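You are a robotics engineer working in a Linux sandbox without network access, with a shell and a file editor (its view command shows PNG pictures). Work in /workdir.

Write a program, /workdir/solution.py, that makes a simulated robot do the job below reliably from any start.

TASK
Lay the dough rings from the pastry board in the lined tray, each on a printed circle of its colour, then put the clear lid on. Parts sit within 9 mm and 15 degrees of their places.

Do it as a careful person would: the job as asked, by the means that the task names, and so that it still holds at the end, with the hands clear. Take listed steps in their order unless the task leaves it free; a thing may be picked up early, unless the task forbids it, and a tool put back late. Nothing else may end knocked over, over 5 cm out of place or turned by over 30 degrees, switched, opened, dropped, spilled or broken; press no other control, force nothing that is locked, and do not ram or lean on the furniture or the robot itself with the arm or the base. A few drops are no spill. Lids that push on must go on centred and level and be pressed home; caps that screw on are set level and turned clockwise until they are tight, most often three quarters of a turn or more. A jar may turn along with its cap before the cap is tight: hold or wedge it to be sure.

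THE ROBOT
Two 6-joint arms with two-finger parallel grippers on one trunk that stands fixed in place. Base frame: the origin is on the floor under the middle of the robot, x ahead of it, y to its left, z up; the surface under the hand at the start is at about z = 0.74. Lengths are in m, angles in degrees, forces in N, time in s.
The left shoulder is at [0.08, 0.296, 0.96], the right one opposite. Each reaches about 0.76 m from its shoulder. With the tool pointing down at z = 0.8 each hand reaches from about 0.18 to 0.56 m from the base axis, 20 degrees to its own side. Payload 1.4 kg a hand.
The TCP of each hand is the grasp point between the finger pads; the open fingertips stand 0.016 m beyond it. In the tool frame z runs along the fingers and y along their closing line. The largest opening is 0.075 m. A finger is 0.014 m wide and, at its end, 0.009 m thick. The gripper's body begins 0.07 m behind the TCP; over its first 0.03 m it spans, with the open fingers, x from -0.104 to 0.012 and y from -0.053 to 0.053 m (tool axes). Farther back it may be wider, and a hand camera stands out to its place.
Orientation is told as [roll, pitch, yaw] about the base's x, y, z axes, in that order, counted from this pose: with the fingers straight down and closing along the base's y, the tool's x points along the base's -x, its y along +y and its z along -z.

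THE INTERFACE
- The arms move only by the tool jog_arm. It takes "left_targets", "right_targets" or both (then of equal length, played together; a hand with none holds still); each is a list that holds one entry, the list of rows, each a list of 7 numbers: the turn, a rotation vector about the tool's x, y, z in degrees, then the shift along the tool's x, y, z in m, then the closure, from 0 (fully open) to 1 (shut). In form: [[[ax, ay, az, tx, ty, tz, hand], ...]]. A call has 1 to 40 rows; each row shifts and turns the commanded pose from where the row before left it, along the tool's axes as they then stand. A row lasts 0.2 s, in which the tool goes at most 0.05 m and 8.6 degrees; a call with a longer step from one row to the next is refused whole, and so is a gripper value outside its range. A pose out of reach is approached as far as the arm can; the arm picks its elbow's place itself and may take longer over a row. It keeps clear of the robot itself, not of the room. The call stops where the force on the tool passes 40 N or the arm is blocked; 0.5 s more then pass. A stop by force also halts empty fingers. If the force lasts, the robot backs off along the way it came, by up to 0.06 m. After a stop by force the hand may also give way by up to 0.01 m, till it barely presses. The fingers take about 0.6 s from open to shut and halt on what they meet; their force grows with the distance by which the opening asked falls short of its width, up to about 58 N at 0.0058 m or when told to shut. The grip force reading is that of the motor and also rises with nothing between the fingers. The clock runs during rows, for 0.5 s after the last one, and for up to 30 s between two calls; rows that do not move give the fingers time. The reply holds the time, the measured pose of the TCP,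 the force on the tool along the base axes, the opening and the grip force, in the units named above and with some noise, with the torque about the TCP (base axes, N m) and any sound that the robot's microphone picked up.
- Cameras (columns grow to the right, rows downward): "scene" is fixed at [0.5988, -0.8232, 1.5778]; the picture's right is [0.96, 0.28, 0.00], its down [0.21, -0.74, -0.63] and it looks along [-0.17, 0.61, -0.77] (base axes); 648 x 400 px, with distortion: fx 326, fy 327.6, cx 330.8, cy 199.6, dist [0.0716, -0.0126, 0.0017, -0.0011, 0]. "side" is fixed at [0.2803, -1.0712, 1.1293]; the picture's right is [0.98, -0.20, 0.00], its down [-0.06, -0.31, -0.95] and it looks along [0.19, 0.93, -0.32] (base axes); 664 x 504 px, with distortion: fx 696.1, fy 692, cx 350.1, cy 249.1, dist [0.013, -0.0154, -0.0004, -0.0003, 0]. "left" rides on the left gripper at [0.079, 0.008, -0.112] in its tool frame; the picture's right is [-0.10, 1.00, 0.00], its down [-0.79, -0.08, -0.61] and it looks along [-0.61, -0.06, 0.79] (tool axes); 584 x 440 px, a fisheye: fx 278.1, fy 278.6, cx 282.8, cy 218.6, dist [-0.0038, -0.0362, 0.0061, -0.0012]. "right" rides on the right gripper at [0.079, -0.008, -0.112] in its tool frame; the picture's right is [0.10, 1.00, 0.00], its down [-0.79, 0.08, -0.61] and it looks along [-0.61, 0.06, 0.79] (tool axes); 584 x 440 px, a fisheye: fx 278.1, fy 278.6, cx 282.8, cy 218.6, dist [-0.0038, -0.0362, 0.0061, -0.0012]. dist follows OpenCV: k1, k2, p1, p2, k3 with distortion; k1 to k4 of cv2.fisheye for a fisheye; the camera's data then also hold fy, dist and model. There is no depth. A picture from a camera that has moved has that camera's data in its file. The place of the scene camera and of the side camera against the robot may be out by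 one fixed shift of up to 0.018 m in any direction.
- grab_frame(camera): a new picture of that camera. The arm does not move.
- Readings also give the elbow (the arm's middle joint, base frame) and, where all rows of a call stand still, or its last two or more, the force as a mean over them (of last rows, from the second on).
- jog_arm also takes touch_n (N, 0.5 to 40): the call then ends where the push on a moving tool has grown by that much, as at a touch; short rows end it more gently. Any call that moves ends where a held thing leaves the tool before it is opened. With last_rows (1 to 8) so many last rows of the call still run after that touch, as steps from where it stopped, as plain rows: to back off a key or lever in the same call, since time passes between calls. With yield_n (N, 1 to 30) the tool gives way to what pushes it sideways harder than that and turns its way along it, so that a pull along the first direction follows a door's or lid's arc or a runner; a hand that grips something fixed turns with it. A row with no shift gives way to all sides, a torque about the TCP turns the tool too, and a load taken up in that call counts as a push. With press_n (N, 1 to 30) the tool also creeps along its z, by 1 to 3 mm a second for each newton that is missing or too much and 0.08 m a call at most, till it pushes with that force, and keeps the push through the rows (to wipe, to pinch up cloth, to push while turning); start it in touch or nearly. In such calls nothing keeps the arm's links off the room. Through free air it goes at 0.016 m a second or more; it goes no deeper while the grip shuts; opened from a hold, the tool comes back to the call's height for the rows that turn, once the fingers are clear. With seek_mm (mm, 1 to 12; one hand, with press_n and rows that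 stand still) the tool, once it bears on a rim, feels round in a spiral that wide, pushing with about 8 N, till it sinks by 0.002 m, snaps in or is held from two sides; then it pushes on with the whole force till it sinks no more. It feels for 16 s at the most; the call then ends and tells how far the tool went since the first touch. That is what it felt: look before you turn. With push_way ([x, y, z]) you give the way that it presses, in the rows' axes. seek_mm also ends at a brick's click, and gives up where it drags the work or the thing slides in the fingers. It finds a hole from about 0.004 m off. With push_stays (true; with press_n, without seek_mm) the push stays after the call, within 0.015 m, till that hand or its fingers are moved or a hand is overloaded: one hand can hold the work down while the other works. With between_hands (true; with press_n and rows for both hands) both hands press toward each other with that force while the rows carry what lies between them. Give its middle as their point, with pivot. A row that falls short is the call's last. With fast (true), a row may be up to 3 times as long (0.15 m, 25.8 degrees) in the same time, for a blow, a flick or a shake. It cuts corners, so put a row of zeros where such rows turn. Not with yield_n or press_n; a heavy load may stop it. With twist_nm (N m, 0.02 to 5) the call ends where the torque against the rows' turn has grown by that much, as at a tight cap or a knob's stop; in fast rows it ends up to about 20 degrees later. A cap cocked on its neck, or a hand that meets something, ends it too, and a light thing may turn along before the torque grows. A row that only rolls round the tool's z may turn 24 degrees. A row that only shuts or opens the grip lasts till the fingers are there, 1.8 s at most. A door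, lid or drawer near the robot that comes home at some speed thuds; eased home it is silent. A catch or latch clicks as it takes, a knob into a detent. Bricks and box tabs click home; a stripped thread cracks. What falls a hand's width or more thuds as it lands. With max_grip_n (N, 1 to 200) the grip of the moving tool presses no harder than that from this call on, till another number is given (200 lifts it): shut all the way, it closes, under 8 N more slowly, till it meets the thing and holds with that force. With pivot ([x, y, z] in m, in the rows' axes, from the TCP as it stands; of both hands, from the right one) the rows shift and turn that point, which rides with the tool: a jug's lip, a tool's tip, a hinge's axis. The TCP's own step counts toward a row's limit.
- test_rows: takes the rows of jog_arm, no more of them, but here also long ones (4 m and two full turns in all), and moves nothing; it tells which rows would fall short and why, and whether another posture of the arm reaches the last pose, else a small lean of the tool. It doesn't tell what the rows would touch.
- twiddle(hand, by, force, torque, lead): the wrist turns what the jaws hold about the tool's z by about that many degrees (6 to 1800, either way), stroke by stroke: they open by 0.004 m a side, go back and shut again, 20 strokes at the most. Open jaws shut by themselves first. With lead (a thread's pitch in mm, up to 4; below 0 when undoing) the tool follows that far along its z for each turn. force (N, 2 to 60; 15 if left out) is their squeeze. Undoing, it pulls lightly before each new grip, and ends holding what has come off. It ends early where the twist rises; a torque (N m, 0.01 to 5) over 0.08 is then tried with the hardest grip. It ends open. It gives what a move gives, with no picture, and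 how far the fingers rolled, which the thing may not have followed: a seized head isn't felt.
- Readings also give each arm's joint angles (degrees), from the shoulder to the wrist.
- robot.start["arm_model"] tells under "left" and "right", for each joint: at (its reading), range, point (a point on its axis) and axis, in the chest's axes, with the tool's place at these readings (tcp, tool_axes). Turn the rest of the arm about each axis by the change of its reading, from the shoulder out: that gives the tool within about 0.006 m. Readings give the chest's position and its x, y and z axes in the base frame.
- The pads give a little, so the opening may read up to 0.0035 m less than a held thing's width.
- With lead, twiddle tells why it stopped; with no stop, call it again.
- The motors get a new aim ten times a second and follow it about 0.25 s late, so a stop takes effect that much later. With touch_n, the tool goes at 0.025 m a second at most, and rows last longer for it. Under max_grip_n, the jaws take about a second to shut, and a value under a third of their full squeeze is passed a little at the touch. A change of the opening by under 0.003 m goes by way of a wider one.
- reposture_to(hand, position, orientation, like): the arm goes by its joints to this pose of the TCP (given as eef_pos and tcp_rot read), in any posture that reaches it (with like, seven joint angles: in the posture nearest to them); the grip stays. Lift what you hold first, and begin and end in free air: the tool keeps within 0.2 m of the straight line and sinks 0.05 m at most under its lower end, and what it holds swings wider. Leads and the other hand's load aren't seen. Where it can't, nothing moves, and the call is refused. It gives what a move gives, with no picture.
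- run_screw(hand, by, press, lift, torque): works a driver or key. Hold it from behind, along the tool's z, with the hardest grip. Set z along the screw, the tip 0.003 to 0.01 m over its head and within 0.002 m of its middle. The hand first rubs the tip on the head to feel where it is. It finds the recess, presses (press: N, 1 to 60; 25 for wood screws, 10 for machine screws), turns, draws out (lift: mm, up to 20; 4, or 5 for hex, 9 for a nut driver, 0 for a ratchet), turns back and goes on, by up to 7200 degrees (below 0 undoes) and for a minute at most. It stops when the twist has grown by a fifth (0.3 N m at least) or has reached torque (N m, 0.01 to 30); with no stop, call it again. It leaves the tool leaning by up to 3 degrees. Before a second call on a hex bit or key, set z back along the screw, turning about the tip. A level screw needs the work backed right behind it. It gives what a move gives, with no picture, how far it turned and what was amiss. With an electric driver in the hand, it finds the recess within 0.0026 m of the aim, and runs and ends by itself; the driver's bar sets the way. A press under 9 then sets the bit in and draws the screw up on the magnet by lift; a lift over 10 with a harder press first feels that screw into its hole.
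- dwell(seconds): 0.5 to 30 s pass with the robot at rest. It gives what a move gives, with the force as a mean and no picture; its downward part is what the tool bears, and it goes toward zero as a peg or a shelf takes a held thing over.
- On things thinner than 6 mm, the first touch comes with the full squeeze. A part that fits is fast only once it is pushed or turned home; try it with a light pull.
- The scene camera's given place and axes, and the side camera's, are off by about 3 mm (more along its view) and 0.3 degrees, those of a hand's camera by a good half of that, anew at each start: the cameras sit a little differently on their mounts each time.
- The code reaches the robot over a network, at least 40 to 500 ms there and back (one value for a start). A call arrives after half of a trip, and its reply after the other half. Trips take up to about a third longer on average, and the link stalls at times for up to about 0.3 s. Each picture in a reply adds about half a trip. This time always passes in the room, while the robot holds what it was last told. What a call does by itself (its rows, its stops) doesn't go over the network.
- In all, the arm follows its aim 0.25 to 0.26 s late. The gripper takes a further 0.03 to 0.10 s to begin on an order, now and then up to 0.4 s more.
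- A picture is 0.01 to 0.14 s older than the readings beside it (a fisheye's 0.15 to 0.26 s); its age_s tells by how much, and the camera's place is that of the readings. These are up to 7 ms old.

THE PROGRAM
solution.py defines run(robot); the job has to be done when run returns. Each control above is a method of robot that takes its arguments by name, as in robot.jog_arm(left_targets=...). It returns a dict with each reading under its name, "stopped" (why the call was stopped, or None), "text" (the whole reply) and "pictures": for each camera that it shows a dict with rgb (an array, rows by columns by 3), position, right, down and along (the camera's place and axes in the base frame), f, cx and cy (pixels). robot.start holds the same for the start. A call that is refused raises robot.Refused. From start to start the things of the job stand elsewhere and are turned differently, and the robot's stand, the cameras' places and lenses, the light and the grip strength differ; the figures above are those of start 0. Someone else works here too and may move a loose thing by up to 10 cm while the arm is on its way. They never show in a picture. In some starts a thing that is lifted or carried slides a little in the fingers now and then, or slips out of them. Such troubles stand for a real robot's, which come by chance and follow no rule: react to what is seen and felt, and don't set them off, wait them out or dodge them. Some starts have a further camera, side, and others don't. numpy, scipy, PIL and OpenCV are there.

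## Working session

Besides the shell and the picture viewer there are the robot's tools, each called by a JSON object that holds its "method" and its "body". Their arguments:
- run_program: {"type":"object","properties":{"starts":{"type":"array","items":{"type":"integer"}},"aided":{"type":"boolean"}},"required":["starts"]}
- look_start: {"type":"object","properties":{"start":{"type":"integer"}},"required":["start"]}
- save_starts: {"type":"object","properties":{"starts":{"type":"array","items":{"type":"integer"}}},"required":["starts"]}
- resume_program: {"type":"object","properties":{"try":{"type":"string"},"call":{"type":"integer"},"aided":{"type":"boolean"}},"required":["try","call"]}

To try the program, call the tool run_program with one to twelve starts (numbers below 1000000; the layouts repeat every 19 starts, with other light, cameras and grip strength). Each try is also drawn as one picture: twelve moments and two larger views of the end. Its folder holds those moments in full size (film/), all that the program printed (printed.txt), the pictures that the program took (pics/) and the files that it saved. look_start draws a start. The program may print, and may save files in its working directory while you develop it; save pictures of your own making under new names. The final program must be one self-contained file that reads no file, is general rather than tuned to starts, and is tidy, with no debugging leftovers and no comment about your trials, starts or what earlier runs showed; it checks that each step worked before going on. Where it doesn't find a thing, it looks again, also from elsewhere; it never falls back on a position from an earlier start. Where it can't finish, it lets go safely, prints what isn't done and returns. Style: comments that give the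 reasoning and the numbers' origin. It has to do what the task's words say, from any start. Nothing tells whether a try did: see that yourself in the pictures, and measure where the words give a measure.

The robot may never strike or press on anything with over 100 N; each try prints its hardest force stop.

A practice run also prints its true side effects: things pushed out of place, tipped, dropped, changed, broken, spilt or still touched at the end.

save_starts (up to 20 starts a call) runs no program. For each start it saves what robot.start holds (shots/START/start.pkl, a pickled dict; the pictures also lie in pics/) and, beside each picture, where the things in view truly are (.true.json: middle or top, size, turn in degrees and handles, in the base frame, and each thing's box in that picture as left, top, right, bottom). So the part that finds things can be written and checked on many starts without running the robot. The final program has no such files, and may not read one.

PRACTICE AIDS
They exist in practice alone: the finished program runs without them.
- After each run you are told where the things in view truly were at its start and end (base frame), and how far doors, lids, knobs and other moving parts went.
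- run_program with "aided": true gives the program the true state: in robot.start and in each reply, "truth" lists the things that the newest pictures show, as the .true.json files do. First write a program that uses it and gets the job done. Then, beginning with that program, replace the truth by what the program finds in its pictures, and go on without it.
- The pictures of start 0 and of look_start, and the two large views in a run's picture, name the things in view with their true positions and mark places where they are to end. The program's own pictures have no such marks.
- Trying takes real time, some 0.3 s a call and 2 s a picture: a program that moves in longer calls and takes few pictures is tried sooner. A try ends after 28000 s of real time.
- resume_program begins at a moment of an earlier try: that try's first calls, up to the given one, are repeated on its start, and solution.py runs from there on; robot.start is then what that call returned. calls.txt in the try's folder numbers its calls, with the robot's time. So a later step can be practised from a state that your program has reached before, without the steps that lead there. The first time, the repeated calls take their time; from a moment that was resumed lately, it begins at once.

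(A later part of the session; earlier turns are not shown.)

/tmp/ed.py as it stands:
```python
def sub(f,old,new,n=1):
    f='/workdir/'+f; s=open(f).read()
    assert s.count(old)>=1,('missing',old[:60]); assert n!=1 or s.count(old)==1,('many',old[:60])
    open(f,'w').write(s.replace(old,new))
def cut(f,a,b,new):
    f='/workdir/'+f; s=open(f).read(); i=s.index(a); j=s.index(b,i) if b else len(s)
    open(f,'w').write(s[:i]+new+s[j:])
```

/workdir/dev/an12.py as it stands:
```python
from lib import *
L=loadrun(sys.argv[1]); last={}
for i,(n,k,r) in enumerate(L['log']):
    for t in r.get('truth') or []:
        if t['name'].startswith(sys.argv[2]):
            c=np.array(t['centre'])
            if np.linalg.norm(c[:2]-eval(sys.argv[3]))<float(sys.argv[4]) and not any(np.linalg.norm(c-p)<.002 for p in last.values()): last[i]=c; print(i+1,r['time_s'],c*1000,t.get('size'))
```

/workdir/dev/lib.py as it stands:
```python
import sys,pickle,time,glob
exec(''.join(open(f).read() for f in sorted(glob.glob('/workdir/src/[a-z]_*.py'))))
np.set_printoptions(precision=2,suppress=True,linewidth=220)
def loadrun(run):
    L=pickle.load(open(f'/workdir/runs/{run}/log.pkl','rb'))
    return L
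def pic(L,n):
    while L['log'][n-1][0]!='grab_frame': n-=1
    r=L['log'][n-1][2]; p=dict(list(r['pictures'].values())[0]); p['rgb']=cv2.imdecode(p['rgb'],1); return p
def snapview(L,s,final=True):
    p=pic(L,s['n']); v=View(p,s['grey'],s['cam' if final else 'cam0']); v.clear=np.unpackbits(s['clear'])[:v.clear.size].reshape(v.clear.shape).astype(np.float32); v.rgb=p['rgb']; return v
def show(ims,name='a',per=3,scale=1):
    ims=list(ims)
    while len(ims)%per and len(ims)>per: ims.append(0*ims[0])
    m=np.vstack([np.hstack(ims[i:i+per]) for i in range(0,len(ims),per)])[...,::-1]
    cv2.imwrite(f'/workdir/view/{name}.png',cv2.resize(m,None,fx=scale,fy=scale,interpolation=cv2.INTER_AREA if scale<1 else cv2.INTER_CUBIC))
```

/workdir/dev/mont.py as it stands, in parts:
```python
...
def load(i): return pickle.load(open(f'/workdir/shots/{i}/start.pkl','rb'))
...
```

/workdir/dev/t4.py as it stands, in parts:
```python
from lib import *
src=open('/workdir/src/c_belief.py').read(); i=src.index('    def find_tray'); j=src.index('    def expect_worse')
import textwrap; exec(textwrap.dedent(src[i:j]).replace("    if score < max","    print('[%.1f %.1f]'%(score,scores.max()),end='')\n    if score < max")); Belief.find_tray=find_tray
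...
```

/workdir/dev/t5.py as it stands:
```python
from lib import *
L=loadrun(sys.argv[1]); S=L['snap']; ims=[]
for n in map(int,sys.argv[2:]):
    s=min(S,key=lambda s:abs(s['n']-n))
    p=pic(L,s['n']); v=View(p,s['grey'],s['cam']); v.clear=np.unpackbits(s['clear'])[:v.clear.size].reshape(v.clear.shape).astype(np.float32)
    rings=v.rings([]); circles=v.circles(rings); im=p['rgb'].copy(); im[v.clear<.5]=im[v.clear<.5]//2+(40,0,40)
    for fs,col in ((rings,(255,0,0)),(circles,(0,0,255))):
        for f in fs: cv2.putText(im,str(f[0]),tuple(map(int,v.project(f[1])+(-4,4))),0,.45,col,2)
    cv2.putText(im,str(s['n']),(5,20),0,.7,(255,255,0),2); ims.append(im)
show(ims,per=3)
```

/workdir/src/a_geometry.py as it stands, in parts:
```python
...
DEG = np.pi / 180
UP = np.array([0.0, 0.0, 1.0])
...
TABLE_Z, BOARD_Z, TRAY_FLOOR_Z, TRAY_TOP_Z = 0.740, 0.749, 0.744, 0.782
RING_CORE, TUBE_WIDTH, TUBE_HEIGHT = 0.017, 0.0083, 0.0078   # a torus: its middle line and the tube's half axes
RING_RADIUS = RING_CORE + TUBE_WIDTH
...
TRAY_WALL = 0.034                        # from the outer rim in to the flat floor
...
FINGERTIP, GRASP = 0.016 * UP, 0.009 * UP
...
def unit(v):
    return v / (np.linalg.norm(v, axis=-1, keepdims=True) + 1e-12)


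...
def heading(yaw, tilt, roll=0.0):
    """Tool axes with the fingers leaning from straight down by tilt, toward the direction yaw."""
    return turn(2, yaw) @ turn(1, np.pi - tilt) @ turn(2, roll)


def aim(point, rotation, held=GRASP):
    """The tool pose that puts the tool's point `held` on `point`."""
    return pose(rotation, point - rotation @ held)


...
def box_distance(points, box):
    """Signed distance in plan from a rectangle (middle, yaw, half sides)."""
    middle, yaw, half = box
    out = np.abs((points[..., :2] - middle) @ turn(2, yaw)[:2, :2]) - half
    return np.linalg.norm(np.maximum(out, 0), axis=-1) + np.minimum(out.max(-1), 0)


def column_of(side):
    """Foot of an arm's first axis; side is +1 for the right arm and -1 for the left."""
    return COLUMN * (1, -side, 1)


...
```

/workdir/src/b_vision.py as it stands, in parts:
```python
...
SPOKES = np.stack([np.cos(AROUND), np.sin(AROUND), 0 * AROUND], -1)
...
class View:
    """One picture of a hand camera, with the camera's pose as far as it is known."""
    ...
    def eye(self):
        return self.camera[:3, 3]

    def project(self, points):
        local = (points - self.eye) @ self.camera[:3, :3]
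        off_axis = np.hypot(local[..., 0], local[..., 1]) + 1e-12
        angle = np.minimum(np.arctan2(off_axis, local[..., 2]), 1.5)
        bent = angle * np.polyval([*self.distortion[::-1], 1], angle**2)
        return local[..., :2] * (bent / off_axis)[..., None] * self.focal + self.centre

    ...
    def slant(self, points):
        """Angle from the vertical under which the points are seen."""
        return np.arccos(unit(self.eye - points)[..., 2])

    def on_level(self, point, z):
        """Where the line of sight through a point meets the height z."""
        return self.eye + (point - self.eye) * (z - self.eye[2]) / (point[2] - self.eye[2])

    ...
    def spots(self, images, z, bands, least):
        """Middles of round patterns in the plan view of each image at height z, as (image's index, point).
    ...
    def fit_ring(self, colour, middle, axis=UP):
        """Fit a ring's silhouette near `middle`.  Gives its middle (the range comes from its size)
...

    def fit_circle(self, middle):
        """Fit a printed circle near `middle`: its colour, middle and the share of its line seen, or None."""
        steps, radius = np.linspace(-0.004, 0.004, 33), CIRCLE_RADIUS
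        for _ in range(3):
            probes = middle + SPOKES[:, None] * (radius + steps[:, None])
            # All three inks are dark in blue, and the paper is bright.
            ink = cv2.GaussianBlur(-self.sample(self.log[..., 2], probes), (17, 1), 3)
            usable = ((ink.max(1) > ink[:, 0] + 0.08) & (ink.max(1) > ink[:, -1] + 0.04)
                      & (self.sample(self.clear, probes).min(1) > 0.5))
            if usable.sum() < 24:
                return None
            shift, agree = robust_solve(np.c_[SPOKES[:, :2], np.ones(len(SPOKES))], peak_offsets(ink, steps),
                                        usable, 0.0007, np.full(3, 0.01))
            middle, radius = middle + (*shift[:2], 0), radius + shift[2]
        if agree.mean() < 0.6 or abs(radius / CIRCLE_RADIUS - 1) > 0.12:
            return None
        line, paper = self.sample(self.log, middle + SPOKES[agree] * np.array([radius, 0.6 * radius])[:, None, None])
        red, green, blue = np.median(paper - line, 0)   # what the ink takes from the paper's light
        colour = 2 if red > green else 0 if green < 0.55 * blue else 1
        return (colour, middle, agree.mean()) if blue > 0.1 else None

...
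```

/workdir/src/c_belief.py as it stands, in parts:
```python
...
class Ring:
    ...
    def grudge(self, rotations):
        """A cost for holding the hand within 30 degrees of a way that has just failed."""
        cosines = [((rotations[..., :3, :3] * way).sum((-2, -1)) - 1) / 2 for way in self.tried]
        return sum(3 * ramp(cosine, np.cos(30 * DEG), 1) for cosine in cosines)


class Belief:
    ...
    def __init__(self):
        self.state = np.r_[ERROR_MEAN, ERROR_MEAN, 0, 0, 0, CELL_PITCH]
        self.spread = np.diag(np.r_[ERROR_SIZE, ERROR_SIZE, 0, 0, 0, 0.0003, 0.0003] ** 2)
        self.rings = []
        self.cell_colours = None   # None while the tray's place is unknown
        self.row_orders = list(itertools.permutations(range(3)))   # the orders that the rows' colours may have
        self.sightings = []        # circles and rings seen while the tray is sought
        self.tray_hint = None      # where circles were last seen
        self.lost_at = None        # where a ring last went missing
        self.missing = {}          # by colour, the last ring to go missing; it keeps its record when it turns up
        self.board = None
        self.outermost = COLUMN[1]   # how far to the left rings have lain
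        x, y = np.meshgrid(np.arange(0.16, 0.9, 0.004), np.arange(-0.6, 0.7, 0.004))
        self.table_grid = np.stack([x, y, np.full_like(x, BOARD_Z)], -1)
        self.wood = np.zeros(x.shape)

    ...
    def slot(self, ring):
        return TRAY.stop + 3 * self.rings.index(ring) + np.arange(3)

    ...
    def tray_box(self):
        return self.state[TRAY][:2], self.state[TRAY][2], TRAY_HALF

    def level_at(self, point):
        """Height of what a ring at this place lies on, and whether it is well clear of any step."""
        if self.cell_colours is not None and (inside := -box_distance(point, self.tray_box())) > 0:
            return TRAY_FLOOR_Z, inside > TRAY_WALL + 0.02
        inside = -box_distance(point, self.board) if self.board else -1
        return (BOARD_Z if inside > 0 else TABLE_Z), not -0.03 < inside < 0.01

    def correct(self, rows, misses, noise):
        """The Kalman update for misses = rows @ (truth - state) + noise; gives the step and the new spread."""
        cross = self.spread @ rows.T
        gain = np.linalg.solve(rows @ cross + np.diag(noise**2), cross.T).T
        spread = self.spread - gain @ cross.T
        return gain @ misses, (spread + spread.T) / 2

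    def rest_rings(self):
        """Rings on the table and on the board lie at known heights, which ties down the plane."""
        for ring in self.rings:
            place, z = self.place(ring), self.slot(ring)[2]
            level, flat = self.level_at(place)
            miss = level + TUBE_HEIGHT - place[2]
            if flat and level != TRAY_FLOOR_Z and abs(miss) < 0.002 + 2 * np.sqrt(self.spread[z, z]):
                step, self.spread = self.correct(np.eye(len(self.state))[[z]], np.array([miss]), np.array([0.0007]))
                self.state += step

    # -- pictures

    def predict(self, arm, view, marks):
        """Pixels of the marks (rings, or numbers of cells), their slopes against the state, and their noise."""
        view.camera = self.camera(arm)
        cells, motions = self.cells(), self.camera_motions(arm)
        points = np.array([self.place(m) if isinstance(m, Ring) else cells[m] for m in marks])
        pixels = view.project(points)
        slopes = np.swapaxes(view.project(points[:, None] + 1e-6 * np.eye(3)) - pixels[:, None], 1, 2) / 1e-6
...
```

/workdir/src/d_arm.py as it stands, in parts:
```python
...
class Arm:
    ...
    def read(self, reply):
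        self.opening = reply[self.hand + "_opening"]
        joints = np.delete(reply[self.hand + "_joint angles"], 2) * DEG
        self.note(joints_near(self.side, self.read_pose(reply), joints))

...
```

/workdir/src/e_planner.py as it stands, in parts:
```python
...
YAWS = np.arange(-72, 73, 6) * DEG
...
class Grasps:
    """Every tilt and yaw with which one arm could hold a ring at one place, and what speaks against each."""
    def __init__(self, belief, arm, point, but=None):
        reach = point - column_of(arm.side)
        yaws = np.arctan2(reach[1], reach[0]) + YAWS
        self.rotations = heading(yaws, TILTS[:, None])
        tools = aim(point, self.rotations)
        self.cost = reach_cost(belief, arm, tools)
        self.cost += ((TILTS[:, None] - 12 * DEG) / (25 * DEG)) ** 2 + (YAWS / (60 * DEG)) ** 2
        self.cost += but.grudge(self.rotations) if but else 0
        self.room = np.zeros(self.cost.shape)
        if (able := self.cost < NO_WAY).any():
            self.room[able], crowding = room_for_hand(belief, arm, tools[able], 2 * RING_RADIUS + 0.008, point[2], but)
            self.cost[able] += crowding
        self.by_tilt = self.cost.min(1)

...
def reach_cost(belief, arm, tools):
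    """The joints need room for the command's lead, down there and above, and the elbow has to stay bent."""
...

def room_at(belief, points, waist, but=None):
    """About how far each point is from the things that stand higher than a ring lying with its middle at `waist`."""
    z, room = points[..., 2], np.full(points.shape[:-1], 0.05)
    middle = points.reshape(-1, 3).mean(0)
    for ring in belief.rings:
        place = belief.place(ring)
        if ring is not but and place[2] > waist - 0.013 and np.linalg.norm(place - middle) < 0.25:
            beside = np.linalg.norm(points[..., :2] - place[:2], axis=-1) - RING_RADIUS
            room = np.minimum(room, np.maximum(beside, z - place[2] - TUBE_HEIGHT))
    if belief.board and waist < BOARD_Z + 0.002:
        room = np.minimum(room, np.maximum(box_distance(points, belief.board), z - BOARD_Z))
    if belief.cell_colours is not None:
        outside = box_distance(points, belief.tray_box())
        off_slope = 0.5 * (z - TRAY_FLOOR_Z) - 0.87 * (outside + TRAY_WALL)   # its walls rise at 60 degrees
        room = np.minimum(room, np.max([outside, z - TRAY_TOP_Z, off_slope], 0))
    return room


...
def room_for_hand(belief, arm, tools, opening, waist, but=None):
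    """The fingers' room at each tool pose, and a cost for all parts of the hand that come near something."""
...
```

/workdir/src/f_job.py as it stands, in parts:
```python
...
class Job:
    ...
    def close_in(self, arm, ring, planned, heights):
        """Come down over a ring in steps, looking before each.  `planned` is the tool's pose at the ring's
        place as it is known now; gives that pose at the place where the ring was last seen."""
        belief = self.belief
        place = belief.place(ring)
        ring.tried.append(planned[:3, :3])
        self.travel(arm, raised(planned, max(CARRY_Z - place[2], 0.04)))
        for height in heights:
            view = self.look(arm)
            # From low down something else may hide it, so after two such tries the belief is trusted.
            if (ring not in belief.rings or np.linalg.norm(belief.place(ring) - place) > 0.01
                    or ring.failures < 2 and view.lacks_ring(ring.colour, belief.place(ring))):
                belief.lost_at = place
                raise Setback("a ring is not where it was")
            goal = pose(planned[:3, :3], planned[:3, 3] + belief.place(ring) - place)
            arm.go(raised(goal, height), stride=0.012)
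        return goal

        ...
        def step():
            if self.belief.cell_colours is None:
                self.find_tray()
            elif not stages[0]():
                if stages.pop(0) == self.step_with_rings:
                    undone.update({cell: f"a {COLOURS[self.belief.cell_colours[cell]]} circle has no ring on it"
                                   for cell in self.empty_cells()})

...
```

```bash
cd /workdir; for f in runs/01[3-8]*/events.txt runs/020*/events.txt; do echo "$(basename $(dirname $f)) $(grep SETBACK $f | sed -E 's/^ *[0-9]+ +([0-9]+) SETBACK /\1:/; s/the (left|right) arm stopped: stopped in row [0-9]+ \((left|right) hand\): //; s/; the commanded.*//; s/a ring is not where it was/moved/; s/the held thing left the tool/SLIP/; s/the force on the tool passed.*/FORCE/' | cut -c1-50 | tr '\n' '|' | cut -c1-330)"; done
```

```text
014_start0 
014_start16 
014_start18 
014_start2 
015_start0 
015_start16 
015_start19 
015_start35 
016_start78 
016_start82 64:moved|531:the fingers don't get down beside a ring|
016_start83 212:moved|
016_start88 
016_start89 634:SLIP|
016_start90 409:the left arm stopped: left hand out of reach, |590:the right arm stopped: right hand out of reach|610:the left arm stopped: left hand out of reach, |701:SLIP|
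016_start91 297:SLIP|
016_start92 
016_start93 286:moved|432:the left arm stopped: left hand out of reach, |435:the left arm stopped: left hand out of reach, |459:moved|604:moved|617:moved|630:moved|643:moved|656:moved|670:moved|684:moved|698:moved|712:moved|725:moved|739:moved|752:moved|766:moved|779:moved|793:moved|806:moved|819:moved|833:moved|847:moved|860:moved|874:move
016_start94 
017_start14 
017_start17 
018_start100 
018_start103 
018_start104 
018_start105 
018_start109 615:the right arm stopped: right hand out of reach|770:moved|
018_start110 72:moved|
018_start112 338:SLIP|942:moved|
018_start131 242:SLIP|256:moved|359:the fingers don't get down beside a ring|
018_start150 481:the left arm stopped: left hand out of reach, |
018_start95 
018_start96 477:SLIP|
018_start98 121:moved|
020_start114 100:the place for a ring has moved or is taken|112:the place for a ring has moved or is taken|192:moved|460:the place for a ring has moved or is taken|705:the tray has moved|
020_start115 137:the place for a ring has moved or is taken|395:the place for a ring has moved or is taken|742:the tray has moved|760:the tray was not found|779:the tray was not found|798:the tray was not found|817:the tray was not found|836:the tray was not found|855:the tray was not found|874:the tray was not found|
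020_start116 82:the place for a ring has moved or is taken|152:moved|888:the tray has moved|
020_start119 72:the place for a ring has moved or is taken|410:the place for a ring has moved or is taken|746:the tray has moved|
020_start122 164:the place for a ring has moved or is taken|184:the tray was not found|799:the jaws closed to 0.000 m, not on a ring|848:FORCE|868:moved|902:the jaws closed to 0.031 m, not on a ring|994:moved|1070:moved|1085:moved|1126:moved|1370:the tray has moved|
020_start124 184:the place for a ring has moved or is taken|314:FORCE|492:the place for a ring has moved or is taken|550:the jaws closed to 0.000 m, not on a ring|838:the tray has moved|
020_start125 98:the place for a ring has moved or is taken|106:the place for a ring has moved or is taken|163:moved|285:the jaws closed to 0.011 m, not on a ring|558:the jaws closed to 0.000 m, not on a ring|644:SLIP|756:moved|987:the tray has moved|1000:the right arm stopped: right hand out of reac|
020_start129 111:the place for a ring has moved or is taken|394:moved|455:the place for a ring has moved or is taken|475:the tray was not found|870:the tray has moved|
```

```bash
cd /workdir/dev; export OMP_NUM_THREADS=1; python3 an12.py 020_start125 pandan "(0.72,0.15)" 0.2; cat > /tmp/q.py <<'E'
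import sys; sys.path.insert(0,'/workdir/dev')
from lib import *
L=loadrun('020_start125')
for j in range(353,362):
    n,k,r=L['log'][j]
    print(j+1,n,r.get('time_s'),r.get('left_eef_pos'),r.get('left_opening'),r.get('stopped'),[x for x in r if 'sound' in x or 'heard' in x],[(x,r[x]) for x in r if 'sound' in x], len(k.get('left_targets',[[]])[0]))
print(L['log'][355][2]['text'])
E
python3 /tmp/q.py; python3 t5.py 020_start125 360 362 364 477 479 481
```

```text
1 2.4 [604. 178. 757.] [0.049, 0.051, 0.015]
1 2.4 [759. 290. 748.] [0.049, 0.051, 0.015]
2 3.4 [604. 178. 757.] [0.049, 0.051, 0.015]
339 601.2 [763. 289. 747.] [0.049, 0.051, 0.015]
340 604.4 [712. 291. 748.] [0.049, 0.051, 0.015]
356 643.5 [847. 191. 765.] [0.049, 0.051, 0.015]
357 645.0 [834. 184. 764.] [0.049, 0.051, 0.015]
358 646.0 [829. 181. 764.] [0.049, 0.051, 0.015]
354 jog_arm 635.8 [0.7109, 0.2911, 0.7695] 0.0731 None [] [] 4
355 jog_arm 638.7 [0.7137, 0.2908, 0.7708] 0.0497 None [] [] 2
356 jog_arm 643.5 [0.5623, -0.0787, 0.8608] 0.0334 stopped in row 21 (left hand): the held thing left the tool; the commanded pose is now the measured one [] [] 27
357 dwell 645.0 [0.5672, -0.0722, 0.8606] 0.0086 None [] [] 0
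358 jog_arm 646.0 [0.569, -0.0692, 0.8608] 0.0 None [] [] 2
359 jog_arm 651.2 [0.3412, 0.3042, 1.1352] 0.0 None [] [] 23
360 jog_arm 655.8 [0.3408, 0.3044, 1.1358] 0.0 None [] [] 0
361 grab_frame None None None None [] [] 0
362 jog_arm 658.2 [0.3408, 0.3045, 1.136] 0.0 None [] [] 0
time_s: 643.5
left_eef_pos: [0.5623, -0.0787, 0.8608]
left_tcp_rot: [-1.7, -46.4, -31.3]
left_force: [-5.4, 5.8, 0.9]
left_moment: [-0.08, 0.1, -0.04]
left_opening: 0.0334
left_grip_force: 0.0
left_joint angles: [37.4, 55.8, 0.0, 59.4, 18.5, 92.7, 4.3]
left_elbow: [0.2499, 0.1552, 1.1088]
right_eef_pos: [0.3109, -0.4356, 1.1365]
right_tcp_rot: [1.2, -26.7, -31.5]
right_force: [0.4, 0.5, -0.3]
right_moment: [0.01, -0.01, -0.02]
right_opening: 0.0572
right_grip_force: 0.1
right_joint angles: [-28.7, -1.9, 0.0, 69.9, 85.2, 90.0, 2.5]
right_elbow: [0.0705, -0.3068, 1.2233]
left joints allow a turn about the tool's z of: [120.0, -110.0]
chest position: [-0.0001, 0.0001, 0.9601]
chest axes: [[1.0, 0.0, 0.0], [0.0, 1.0, 0.0], [0.0, 0.0, 1.0]]
stopped in row 21 (left hand): the held thing left the tool; the commanded pose is now the measured one
```

View /workdir/view/a.png

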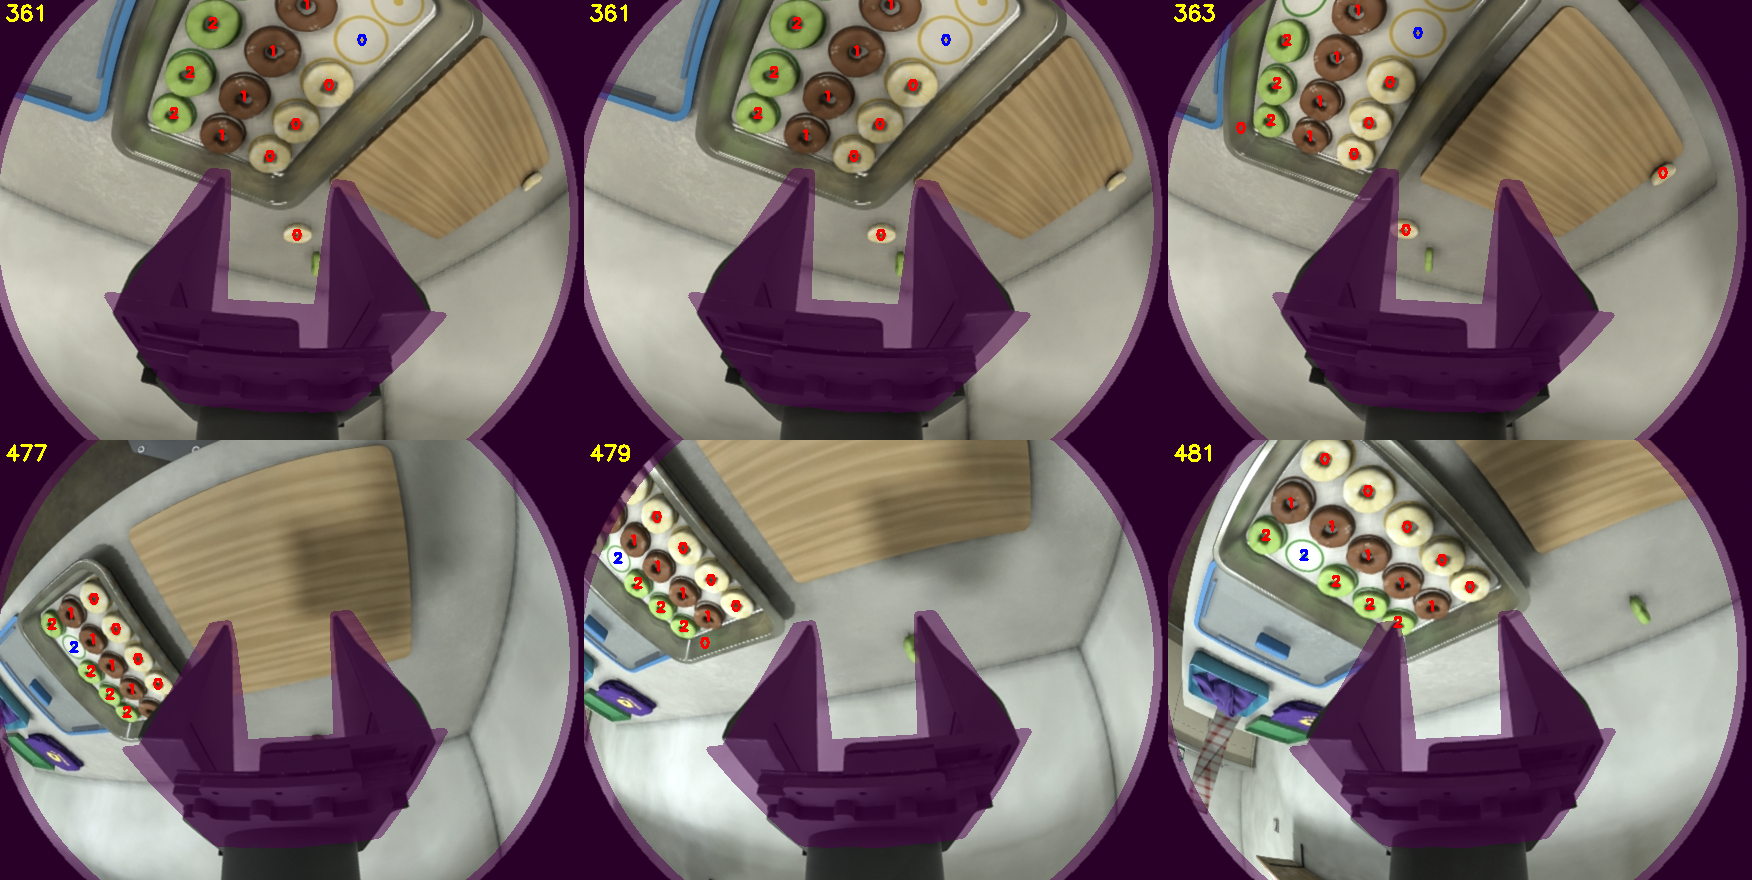

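```bash
cd /workdir/dev; export OMP_NUM_THREADS=1; cat > an13.py <<'E'
from lib import *
import re
rows=[]
for f in sorted(glob.glob('/workdir/runs/*/events.txt')):
    T=open(f).read().split('\n'); board=None
    for i,l in enumerate(T):
        m=re.search(r'board \(array\(\[(.*?)\]\), (.*?), array\(\[(.*?)\]\)\)',l)
        if m and board is None: print(f,l[:200]) if not rows else 0
        if m: board=m
        m=re.search(r'PICK (\w+) (\w+) \[(.*?)\].*yaw/tilt (-?\d+) (-?\d+)',l)
        if m:
            p=np.array(m[3].split(),float)
            for l2 in T[i+1:i+9]:
                g=re.search(r'grip ([\d.]+) ([\d.]+) at \[(.*?)\]',l2)
                if 'PICK' in l2: break
                if g: rows.append((f.split('/')[3],m[2],p,int(m[4]),int(m[5]),float(g[1]),np.array(g[3].split(),float))); break
print(len(rows))
for r in rows:
    if r[5]<.0468 and r[0]>'011': print(*r)
E
python3 an13.py; python3 - <<'E'
import pickle,numpy as np
o=pickle.load(open('/workdir/dev/layouts.pkl','rb'))
for k,v in o.items(): print(k,[tuple(np.round(np.array(c)*1000).astype(int).tolist()) for _,c in v['rings'] if .7490<c[2]<.7560 or c[2]>.758])
E
```

```text
921
012_start60 plain [ 674. -174.  748.] -6 37 0.0 [ 712.4 -176.1  759.8]
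012_start60 plain [ 676. -175.  748.] -7 37 0.0 [ 718.9 -176.9  756.8]
012_start67 pandan [443. 208. 756.] -14 34 0.0001 [446.3 207.6 756.4]
018_start131 cocoa [467. 317. 753.] 2 30 0.0443 [475.  312.5 758. ]
020_start122 pandan [337.   9. 757.] 48 34 0.0 [336.    5.2 756.9]
020_start122 pandan [337.   9. 756.] 42 6 0.0311 [341.3  11.1 754.4]
020_start124 plain [ 358. -114.  755.] 80 6 0.0001 [ 361.  -113.2  754.4]
020_start125 plain [359. 363. 761.] 12 24 0.0107 [364.1 362.5 760.7]
020_start125 plain [416. 396. 748.] 69 30 0.0 [413.  396.4 752.3]
0 []
1 []
2 [(659, 135, 753)]
3 [(609, 119, 753)]
4 []
5 []
6 [(336, 84, 754)]
7 [(604, 240, 754), (279, -10, 753)]
8 [(610, 171, 753)]
9 [(606, 269, 754)]
10 []
11 []
12 []
13 []
14 [(229, 126, 753)]
15 [(232, 158, 754)]
16 [(228, 238, 753), (227, -21, 752)]
17 [(189, 191, 755), (460, 322, 755), (189, 116, 755)]
18 []
```

```bash
cd /workdir; cat > /tmp/p1.py <<'E'
exec(open('/tmp/ed.py').read())
sub('src/b_vision.py','''    def fit_circle(self, middle):''','''    def standing_rings(self, colour, lying):
        """Rings of a colour that stand on their edge, as (middle, axis); `lying` are the places of those that don't."""
        z, found = (TABLE_Z + BOARD_Z) / 2 + RING_RADIUS, []
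        for _, seed in self.spots([self.dough[colour]], z, ((0, 0.013, 0.4), (0, 0.027, 0.6), (0.032, 0.036, -1)), 0.25):
            if self.slant(seed) < 60 * DEG and all(np.linalg.norm(self.on_level(p, z) - seed) > 0.03 for p in lying):
                fits = [(*fit, axis) for axis in SPOKES[:24:2] if (fit := self.fit_ring(colour, seed, axis))]
                middle, share, axis = max(fits, key=lambda fit: fit[1], default=(seed, 0, None))
                if share > 0.6 and abs(middle[2] - z) < 0.15 * (self.eye[2] - z):
                    found.append((middle, axis, share))
        return found

    def fit_circle(self, middle):''')
E
python3 /tmp/p1.py; cd dev; export OMP_NUM_THREADS=1; cat > t11.py <<'E'
from lib import *
for run in sys.argv[1:]:
    L=loadrun(run); print('==',run); t0=time.process_time(); S=L['snap']
    for i,s in enumerate(S[:-1]):
        p=pic(L,s['n']); v=View(p,s['grey'],s['cam']); v.clear=np.unpackbits(s['clear'])[:v.clear.size].reshape(v.clear.shape).astype(np.float32)
        known=S[i+1]['rings']
        for c in range(3):
            for m,a,sh in v.standing_rings(c,[p for k,p in known]+[p for k,p in s['rings']]):
                print(s['n'],c,m*1000,v.on_level(m,.766)*1000,round(np.arctan2(a[1],a[0])/DEG),round(sh,2),'slant %.0f'%(v.slant(m)/DEG))
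    print(len(S),time.process_time()-t0)
E
(python3 t11.py 020_start125 020_start114 020_start115 > /tmp/o1 &  python3 t11.py 020_start124 020_start122 020_start129 > /tmp/o2; wait); cat /tmp/o1 /tmp/o2
```

```text
== 020_start125
167 0 [394.04 370.87 769.33] [395.65 371.76 766.  ] 105 0.62 slant 29
173 0 [394.35 370.27 770.96] [396.74 371.59 766.  ] 105 0.6 slant 29
192 0 [395.1  371.39 769.21] [396.15 373.49 766.  ] 105 0.71 slant 36
300 1 [640.53 -95.29 740.08] [ 614.23 -105.09  766.  ] 15 0.85 slant 47
304 2 [ 605.19 -174.18  771.05] [ 609.82 -172.07  766.  ] 30 0.73 slant 45
308 0 [ 630.6  -200.97  775.21] [ 644.96 -203.59  766.  ] 90 0.62 slant 58
308 2 [ 622.88 -164.15  748.37] [ 598.35 -161.77  766.  ] 165 0.75 slant 54
330 0 [606.71 -48.   768.56] [609.44 -46.5  766.  ] 15 0.62 slant 51
332 0 [630.33 -35.1  751.36] [616.93 -38.5  766.  ] 15 0.62 slant 43
332 1 [622.77 -99.26 757.21] [614.8  -99.19 766.  ] 0 0.69 slant 42
332 2 [ 608.05 -157.99  766.72] [ 608.69 -158.16  766.  ] 165 0.71 slant 42
347 0 [630.42 -34.44 750.71] [616.64 -38.01 766.  ] 15 0.65 slant 43
347 1 [621.14 -99.16 758.63] [614.56 -99.12 766.  ] 0 0.75 slant 42
347 2 [ 607.68 -157.87  767.13] [ 608.67 -158.14  766.  ] 165 0.71 slant 42
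361 0 [623.84 -36.61 756.8 ] [616.36 -40.28 766.  ] 30 0.88 slant 42
361 1 [ 621.49 -100.09  757.52] [ 614.66 -101.34  766.  ] 15 0.81 slant 39
361 2 [ 616.79 -160.05  761.23] [ 612.97 -159.6   766.  ] 15 0.65 slant 39
363 1 [ 631.38 -101.89  746.65] [611.97 -97.85 766.  ] 165 0.83 slant 46
363 2 [ 611.62 -157.27  763.37] [ 609.02 -156.1   766.  ] 165 0.77 slant 47
365 0 [636.5  -21.22 738.09] [617.69 -43.55 766.  ] 45 0.62 slant 46
365 1 [ 624.9  -101.28  753.38] [ 616.46 -108.01  766.  ] 30 0.75 slant 41
365 2 [ 619.03 -163.89  762.17] [ 616.47 -165.02  766.  ] 45 0.62 slant 36
369 2 [ 608.3  -157.79  766.41] [ 608.66 -157.9   766.  ] 165 0.71 slant 42
395 0 [608.58 -46.05 766.72] [609.34 -45.63 766.  ] 15 0.62 slant 50
397 1 [623.5  -98.66 755.02] [613.56 -98.45 766.  ] 0 0.75 slant 42
397 2 [ 607.05 -156.65  767.06] [ 607.99 -156.92  766.  ] 165 0.73 slant 43
456 0 [ 613.88 -207.88  783.09] [ 633.45 -208.09  766.  ] 90 0.65 slant 49
458 0 [636.01 -32.21 742.95] [615.47 -37.46 766.  ] 0 0.62 slant 43
458 1 [624.83 -99.7  753.37] [613.67 -99.47 766.  ] 0 0.85 slant 41
458 2 [ 607.21 -157.32  767.18] [ 608.23 -157.61  766.  ] 165 0.71 slant 42
462 2 [ 627.2  -164.77  748.83] [ 609.2  -170.87  766.  ] 0 0.71 slant 48
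464 1 [ 625.89 -100.5   751.3 ] [ 613.51 -105.3   766.  ] 15 0.81 slant 42
464 2 [ 606.25 -164.64  768.59] [ 608.38 -164.4   766.  ] 0 0.69 slant 40
466 2 [ 621.41 -162.75  751.53] [ 603.3  -156.65  766.  ] 150 0.67 slant 53
468 0 [623.22 -39.11 750.72] [601.18 -40.45 766.  ] 165 0.62 slant 55
468 2 [ 606.39 -158.92  760.29] [ 598.22 -156.97  766.  ] 0 0.62 slant 56
481 2 [836.32 180.57 750.17] [809.79 175.07 766.  ] 120 1.0 slant 60
484 2 [ 613.2  -164.57  757.1 ] [ 601.31 -165.96  766.  ] 15 0.77 slant 53
488 1 [ 621.48 -102.12  756.68] [ 614.08 -105.73  766.  ] 30 0.81 slant 41
488 2 [ 609.21 -165.43  766.66] [ 609.73 -165.33  766.  ] 0 0.67 slant 38
497 0 [602.82 -28.45 759.58] [593.44 -24.59 766.  ] 135 0.62 slant 58
503 2 [837.98 176.19 750.09] [811.89 175.15 766.  ] 120 1.0 slant 59
503 2 [837.93 176.19 750.12] [811.89 175.15 766.  ] 120 1.0 slant 59
505 0 [634.22 -41.48 744.14] [615.46 -30.08 766.  ] 150 0.6 slant 45
505 2 [832.35 179.04 753.39] [811.16 174.77 766.  ] 120 0.96 slant 60
510 2 [ 608.21 -172.2   765.47] [ 607.69 -172.45  766.  ] 30 0.83 slant 47
512 0 [629.87 -32.68 749.38] [616.33 -40.93 766.  ] 30 0.83 slant 44
512 1 [ 621.54 -101.24  755.9 ] [ 613.42 -103.77  766.  ] 15 0.77 slant 40
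512 2 [ 605.36 -163.31  769.75] [ 608.3  -163.24  766.  ] 0 0.67 slant 38
514 1 [ 647.59 -103.86  733.09] [606.87 -96.94 766.  ] 165 0.75 slant 51
514 2 [ 620.95 -162.43  752.27] [ 604.1  -156.36  766.  ] 150 0.67 slant 53
529 2 [ 633.54 -175.62  738.35] [ 609.65 -148.33  766.  ] 135 0.65 slant 53
529 2 [838.29 181.63 750.13] [811.53 176.3  766.  ] 120 1.0 slant 60
534 2 [ 624.23 -163.49  748.31] [ 608.67 -180.24  766.  ] 45 0.6 slant 52
553 0 [342.21 139.2  792.49] [352.99 157.1  766.  ] 150 0.6 slant 38
219 28.026267075
== 020_start114
135 12.359608503000004
== 020_start115
282 0 [287.88 -69.1  748.74] [280.56 -86.2  766.  ] 165 0.62 slant 47
154 15.409856708999996
== 020_start124
92 0 [481.87 -85.82 753.47] [473.24 -93.91 766.  ] 45 0.75 slant 43
272 0 [200.56 -85.81 753.  ] [208.3  -70.73 766.  ] 0 0.65 slant 53
164 18.246059963
== 020_start122
85 2 [ 562.27 -267.41  758.93] [ 556.1  -268.63  766.  ] 30 0.62 slant 42
366 1 [ 698.1  -207.13  740.11] [ 671.69 -212.37  766.  ] 15 0.83 slant 46
368 1 [ 692.31 -208.36  743.62] [ 666.96 -203.43  766.  ] 0 0.6 slant 49
370 2 [ 660.04 -291.38  754.87] [ 649.82 -294.98  766.  ] 30 0.62 slant 44
613 2 [ 506.44 -248.74  768.16] [ 507.41 -251.86  766.  ] 90 0.62 slant 56
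240 26.806936394999997
== 020_start129
5 0 [ 498.69 -325.88  741.63] [ 478.16 -316.76  766.  ] 75 0.65 slant 43
55 1 [ 549.33 -209.81  756.43] [ 541.96 -213.3   766.  ] 15 0.67 slant 40
417 0 [496.23 -40.52 788.08] [508.71 -24.76 766.  ] 135 0.67 slant 42
145 14.520118591
```

```bash
cd /workdir; cat > /tmp/p1.py <<'E'
exec(open('/tmp/ed.py').read())
cut('src/b_vision.py','    def standing_rings(','    def fit_circle(','''    def standing_rings(self, colour, lying):
        """Rings of a colour that stand on their edge, as (middle, axis); `lying` are the places of those that don't."""
        z, found = (TABLE_Z + BOARD_Z) / 2 + RING_RADIUS, []
        for _, seed in self.spots([self.dough[colour]], z, ((0, 0.013, 0.4), (0, 0.027, 0.6), (0.032, 0.036, -1)), 0.25):
            if self.slant(seed) < 60 * DEG and all(np.linalg.norm(self.on_level(p, z) - seed) > 0.03 for p in lying):
                fits = [(*fit, axis) for axis in SPOKES[:24:2] if (fit := self.fit_ring(colour, seed, axis))]
                middle, share, axis = max(fits, key=lambda fit: fit[1], default=(seed, 0, UP))
                # Only nearly edge on does it look narrower than a lying ring can.
                if share > 0.55 and abs(unit(seed - self.eye) @ axis) < 0.42 and abs(middle[2] - z) < 0.15 * (self.eye[2] - z):
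                    found.append((self.on_level(middle, z), axis, share))
        return found

''')
E
python3 /tmp/p1.py; cd dev; export OMP_NUM_THREADS=1; (python3 t11.py 020_start125 020_start114 020_start115 020_start116 > /tmp/o1 &  python3 t11.py 020_start124 020_start122 020_start129 020_start119 > /tmp/o2; wait); cat /tmp/o1 /tmp/o2
```

```text
== 020_start125
167 0 [393.81 370.75 769.8 ] [395.65 371.76 766.  ] 105 0.62 slant 29
173 0 [394.91 370.58 769.8 ] [396.74 371.59 766.  ] 105 0.6 slant 29
308 0 [ 639.04 -202.51  769.8 ] [ 644.96 -203.59  766.  ] 90 0.62 slant 58
456 0 [ 629.1  -208.04  769.8 ] [ 633.45 -208.09  766.  ] 90 0.65 slant 49
481 2 [803.42 173.75 769.8 ] [809.79 175.07 766.  ] 120 1.0 slant 60
492 0 [ 402.73 -202.03  769.8 ] [ 406.01 -204.24  766.  ] 90 0.58 slant 46
503 2 [805.66 174.9  769.8 ] [811.89 175.15 766.  ] 120 1.0 slant 59
503 2 [805.66 174.9  769.8 ] [811.89 175.15 766.  ] 120 1.0 slant 59
505 2 [804.78 173.49 769.8 ] [811.16 174.77 766.  ] 120 0.96 slant 60
529 2 [805.12 175.03 769.8 ] [811.53 176.3  766.  ] 120 1.0 slant 60
549 0 [581.07  73.91 769.8 ] [584.81  76.44 766.  ] 135 0.58 slant 50
553 0 [351.44 154.53 769.8 ] [352.99 157.1  766.  ] 150 0.6 slant 38
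219 29.24995117
== 020_start114
20 0 [168.79 -38.62 769.8 ] [168.56 -41.07 766.  ] 0 0.56 slant 33
135 12.497750551999996
== 020_start115
282 0 [278.95 -89.97 769.8 ] [280.56 -86.2  766.  ] 165 0.62 slant 47
154 15.201124974000003
== 020_start116
355 0 [ 384.75 -199.28  769.8 ] [ 386.85 -205.55  766.  ] 45 0.62 slant 60
370 0 [602.11  -1.45 769.8 ] [606.9  -0.7 766. ] 105 0.56 slant 52
401 0 [189.68  39.81 769.8 ] [189.73  38.4  766.  ] 90 0.56 slant 20
430 0 [597.71  58.63 769.8 ] [600.57  61.57 766.  ] 135 0.6 slant 47
181 19.385574422999994
== 020_start124
272 0 [210.56 -66.32 769.8 ] [208.3  -70.73 766.  ] 0 0.65 slant 53
279 0 [ 499.87 -252.94  769.8 ] [ 503.42 -253.15  766.  ] 105 0.56 slant 43
421 0 [ 522.57 -160.57  769.8 ] [ 526.11 -157.3   766.  ] 135 0.56 slant 52
446 0 [204.18 116.2  769.8 ] [203.51 118.69 766.  ] 150 0.56 slant 34
164 18.879800178
== 020_start122
418 0 [ 468.48 -312.46  769.8 ] [ 469.81 -314.45  766.  ] 45 0.58 slant 32
624 0 [ 467.96 -308.52  769.8 ] [ 470.06 -309.75  766.  ] 75 0.56 slant 33
672 0 [ 612.94 -189.98  769.8 ] [ 616.28 -191.52  766.  ] 45 0.58 slant 44
240 26.928491550999997
== 020_start129
5 0 [ 474.96 -315.34  769.8 ] [ 478.16 -316.76  766.  ] 75 0.65 slant 43
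287 0 [184.33 371.03 769.8 ] [183.46 370.86 766.  ] 120 0.56 slant 13
417 0 [506.56 -27.47 769.8 ] [508.71 -24.76 766.  ] 135 0.67 slant 42
425 0 [490.9  -29.74 769.8 ] [494.07 -27.66 766.  ] 120 0.56 slant 45
145 14.386285719999997
== 020_start119
239 0 [ 345.43 -238.28  769.8 ] [ 345.53 -240.97  766.  ] 0 0.56 slant 35
386 0 [ 358.61 -300.91  769.8 ] [ 358.86 -301.12  766.  ] 30 0.56 slant 5
415 0 [573.39 -21.14 769.8 ] [575.46 -17.92 766.  ] 150 0.62 slant 45
425 0 [338.51 -18.79 769.8 ] [337.96 -16.32 766.  ] 150 0.56 slant 34
493 0 [334.05 -26.13 769.8 ] [333.51 -23.67 766.  ] 45 0.56 slant 34
162 15.135914737999997
```

```bash
cd /workdir/dev; export OMP_NUM_THREADS=1; cat > /tmp/q.py <<'E'
import sys; sys.path.insert(0,'/workdir/dev')
from lib import *
L=loadrun('020_start125'); S=L['snap']; ims=[]; ms=[]
P=np.array([.396,.371,.766]); 
for s in S:
    if 162<s['n']<312:
        p=pic(L,s['n']); v=View(p,s['grey'],s['cam']); v.clear=np.unpackbits(s['clear'])[:v.clear.size].reshape(v.clear.shape).astype(np.float32)
        u,w=v.project(P).astype(int)
        if v.slant(P)<62*DEG and 40<u<540 and 40<w<400 and len(ims)<10:
            im=p['rgb'].copy(); im[v.clear<.5]=im[v.clear<.5]//2+(40,0,40)
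            m=np.repeat((v.dough[0]*255).astype(np.uint8)[...,None],3,2)
            a,b=(cv2.resize(x[w-40:w+40,u-40:u+40],None,fx=2.4,fy=2.4,interpolation=cv2.INTER_CUBIC) for x in (im,m))
            cv2.putText(a,str(s['n']),(5,20),0,.6,(255,255,0),2); ims.append(np.vstack([a,b]))
show(ims,per=len(ims))
E
python3 /tmp/q.py
```

```text
(no output)
```

View /workdir/view/a.png

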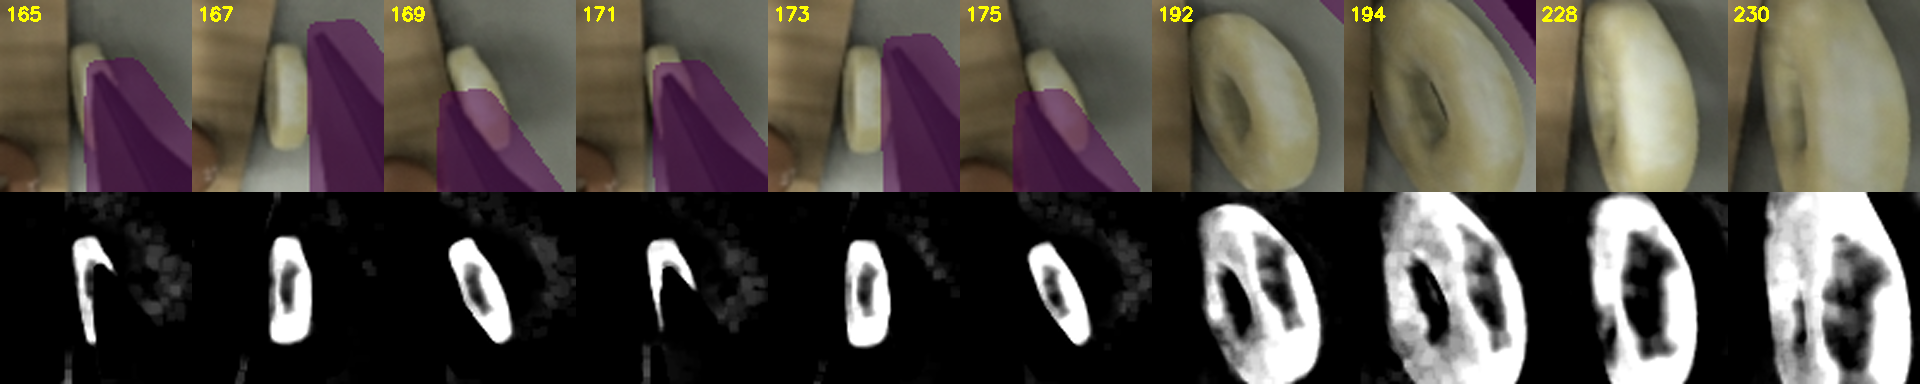

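```bash
cd /workdir; cat > /tmp/p1.py <<'E'
exec(open('/tmp/ed.py').read())
cut('src/b_vision.py','    def standing_rings(','    def fit_circle(','''    def standing_rings(self, lying):
        """The rings that stand on their edge, as (middle, axis); `lying` are the middles of those that don't."""
        z, found = (TABLE_Z + BOARD_Z) / 2 + RING_RADIUS, []
        for colour, seed in self.spots(self.dough, z, ((0, 0.013, 0.4), (0, 0.027, 0.6), (0.032, 0.036, -1)), 0.25):
            if self.slant(seed) < 60 * DEG and all(np.linalg.norm(self.on_level(p, z) - seed) > 0.03 for p in lying):
                fits = [(*fit, axis) for axis in SPOKES[:24:2] if (fit := self.fit_ring(colour, seed, axis))]
                middle, share, axis = max(fits, key=lambda fit: fit[1], default=(seed, 0, UP))
                # Only within 25 degrees of edge on does it look narrower than a lying ring can.
                if share > 0.68 and abs(unit(seed - self.eye) @ axis) < 0.42 and abs(middle[2] - z) < 0.15 * (self.eye[2] - z):
                    found.append((self.on_level(middle, z), axis))
        return found

''')
B='src/c_belief.py'
sub(B,'''        self.board = None
''','''        self.standing = None       # middle and axis of a missing ring that has rolled and stayed on its edge
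        self.board = None
''')
cut(B,'    def level_at(','    def correct(','''    def level_at(self, point):
        """Height of what a ring at this place lies on, and whether it is well clear of any step.
        Up to 3 cm off the board, a ring leans on the board's edge."""
        if self.cell_colours is not None and (inside := -box_distance(point, self.tray_box())) > 0:
            return TRAY_FLOOR_Z, inside > TRAY_WALL + 0.02
        inside = -box_distance(point, self.board) if self.board else -1
        return np.interp(inside, (-0.03, 0), (TABLE_Z, BOARD_Z)), not -0.03 < inside < 0.01

    def lean_at(self, point):
        """The level direction in which a ring at this place leans off the board, 1 long for the steepest lean."""
        if not self.board:
            return np.zeros(3)
        here, *around = box_distance(point + 0.001 * np.eye(4, 3, -1), self.board)
        return unit(around - here) * np.interp(here, (-0.012, -0.004, 0.01, 0.028), (0, 1, 1, 0))

''')
cut(B,'    def rest_rings(','    # -- pictures','''    def rest_rings(self):
        """Rings on the table and on the board lie at known heights, which ties down the plane."""
        for ring in self.rings:
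            place, z = self.place(ring), self.slot(ring)[2]
            level, flat = self.level_at(place)
            miss, noise = level + TUBE_HEIGHT - place[2], 0.0007 if flat else 0.0012
            if level != TRAY_FLOOR_Z and abs(miss) < (0.002 if flat else 0.005) + 2 * np.sqrt(self.spread[z, z]):
                step, self.spread = self.correct(np.eye(len(self.state))[[z]], np.array([miss]), np.array([noise]))
                self.state += step

''')
sub('src/e_planner.py','''        self.cost += but.grudge(self.rotations) if but else 0
''','''        self.cost += but.grudge(self.rotations) if but else 0
        # Jaws that close across the edge on which a ring leans would flick it up.
        self.cost += 8 * (self.rotations[..., 1] @ belief.lean_at(point)) ** 2
''')
sub('src/e_planner.py','''def room_at(belief''','''def way_to_topple(belief, arm, middle, axis):
    """How an arm can push over a ring that stands on its edge: shut, the fingertips pass through its upper half
    from the side, so that it falls on a free place in reach.  Gives (cost, first pose, last pose)."""
    rotations = heading(np.arctan2(*(middle - column_of(arm.side))[1::-1]) + YAWS, np.arange(-30, 61, 6)[:, None] * DEG)
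    waist, ways = middle[2] - RING_RADIUS + TUBE_HEIGHT, []
    for push in (axis, -axis):
        ends = [aim(middle + along * push + 0.01 * UP, rotations.reshape(-1, 3, 3), FINGERTIP) for along in (-0.04, 0.025)]
        costs = sum(reach_cost(belief, arm, tools) + room_for_hand(belief, arm, tools, 0, waist)[1] + tools[:, 2, 2] for tools in ends)
        fallen = np.r_[(middle + 0.035 * push)[:2], waist]
        after = min(Grasps(belief, arm, fallen).cost.min(), 20 + 100 * np.linalg.norm(fallen - column_of(arm.side)))
        after += 300 * max(RING_RADIUS - room_at(belief, fallen, BOARD_Z + TUBE_HEIGHT), 0)
        ways.append((costs.min() + after, *(tools[costs.argmin()] for tools in ends)))
    return min(ways, key=lambda way: way[0])


def room_at(belief''')
E
python3 /tmp/p1.py; grep -n "def see" -A48 src/c_belief.py | head -5
```

```text
302:    def see(self, arm, view):
303-        """Take in one picture: the arm's errors, the tray, rings that are new, moved or gone, and the board."""
304-        rings = view.rings([(ring.colour, self.place(ring)) for ring in self.rings])
305-        circles = view.circles(rings)
306-        finds, seen_from = rings + circles, view.camera
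```

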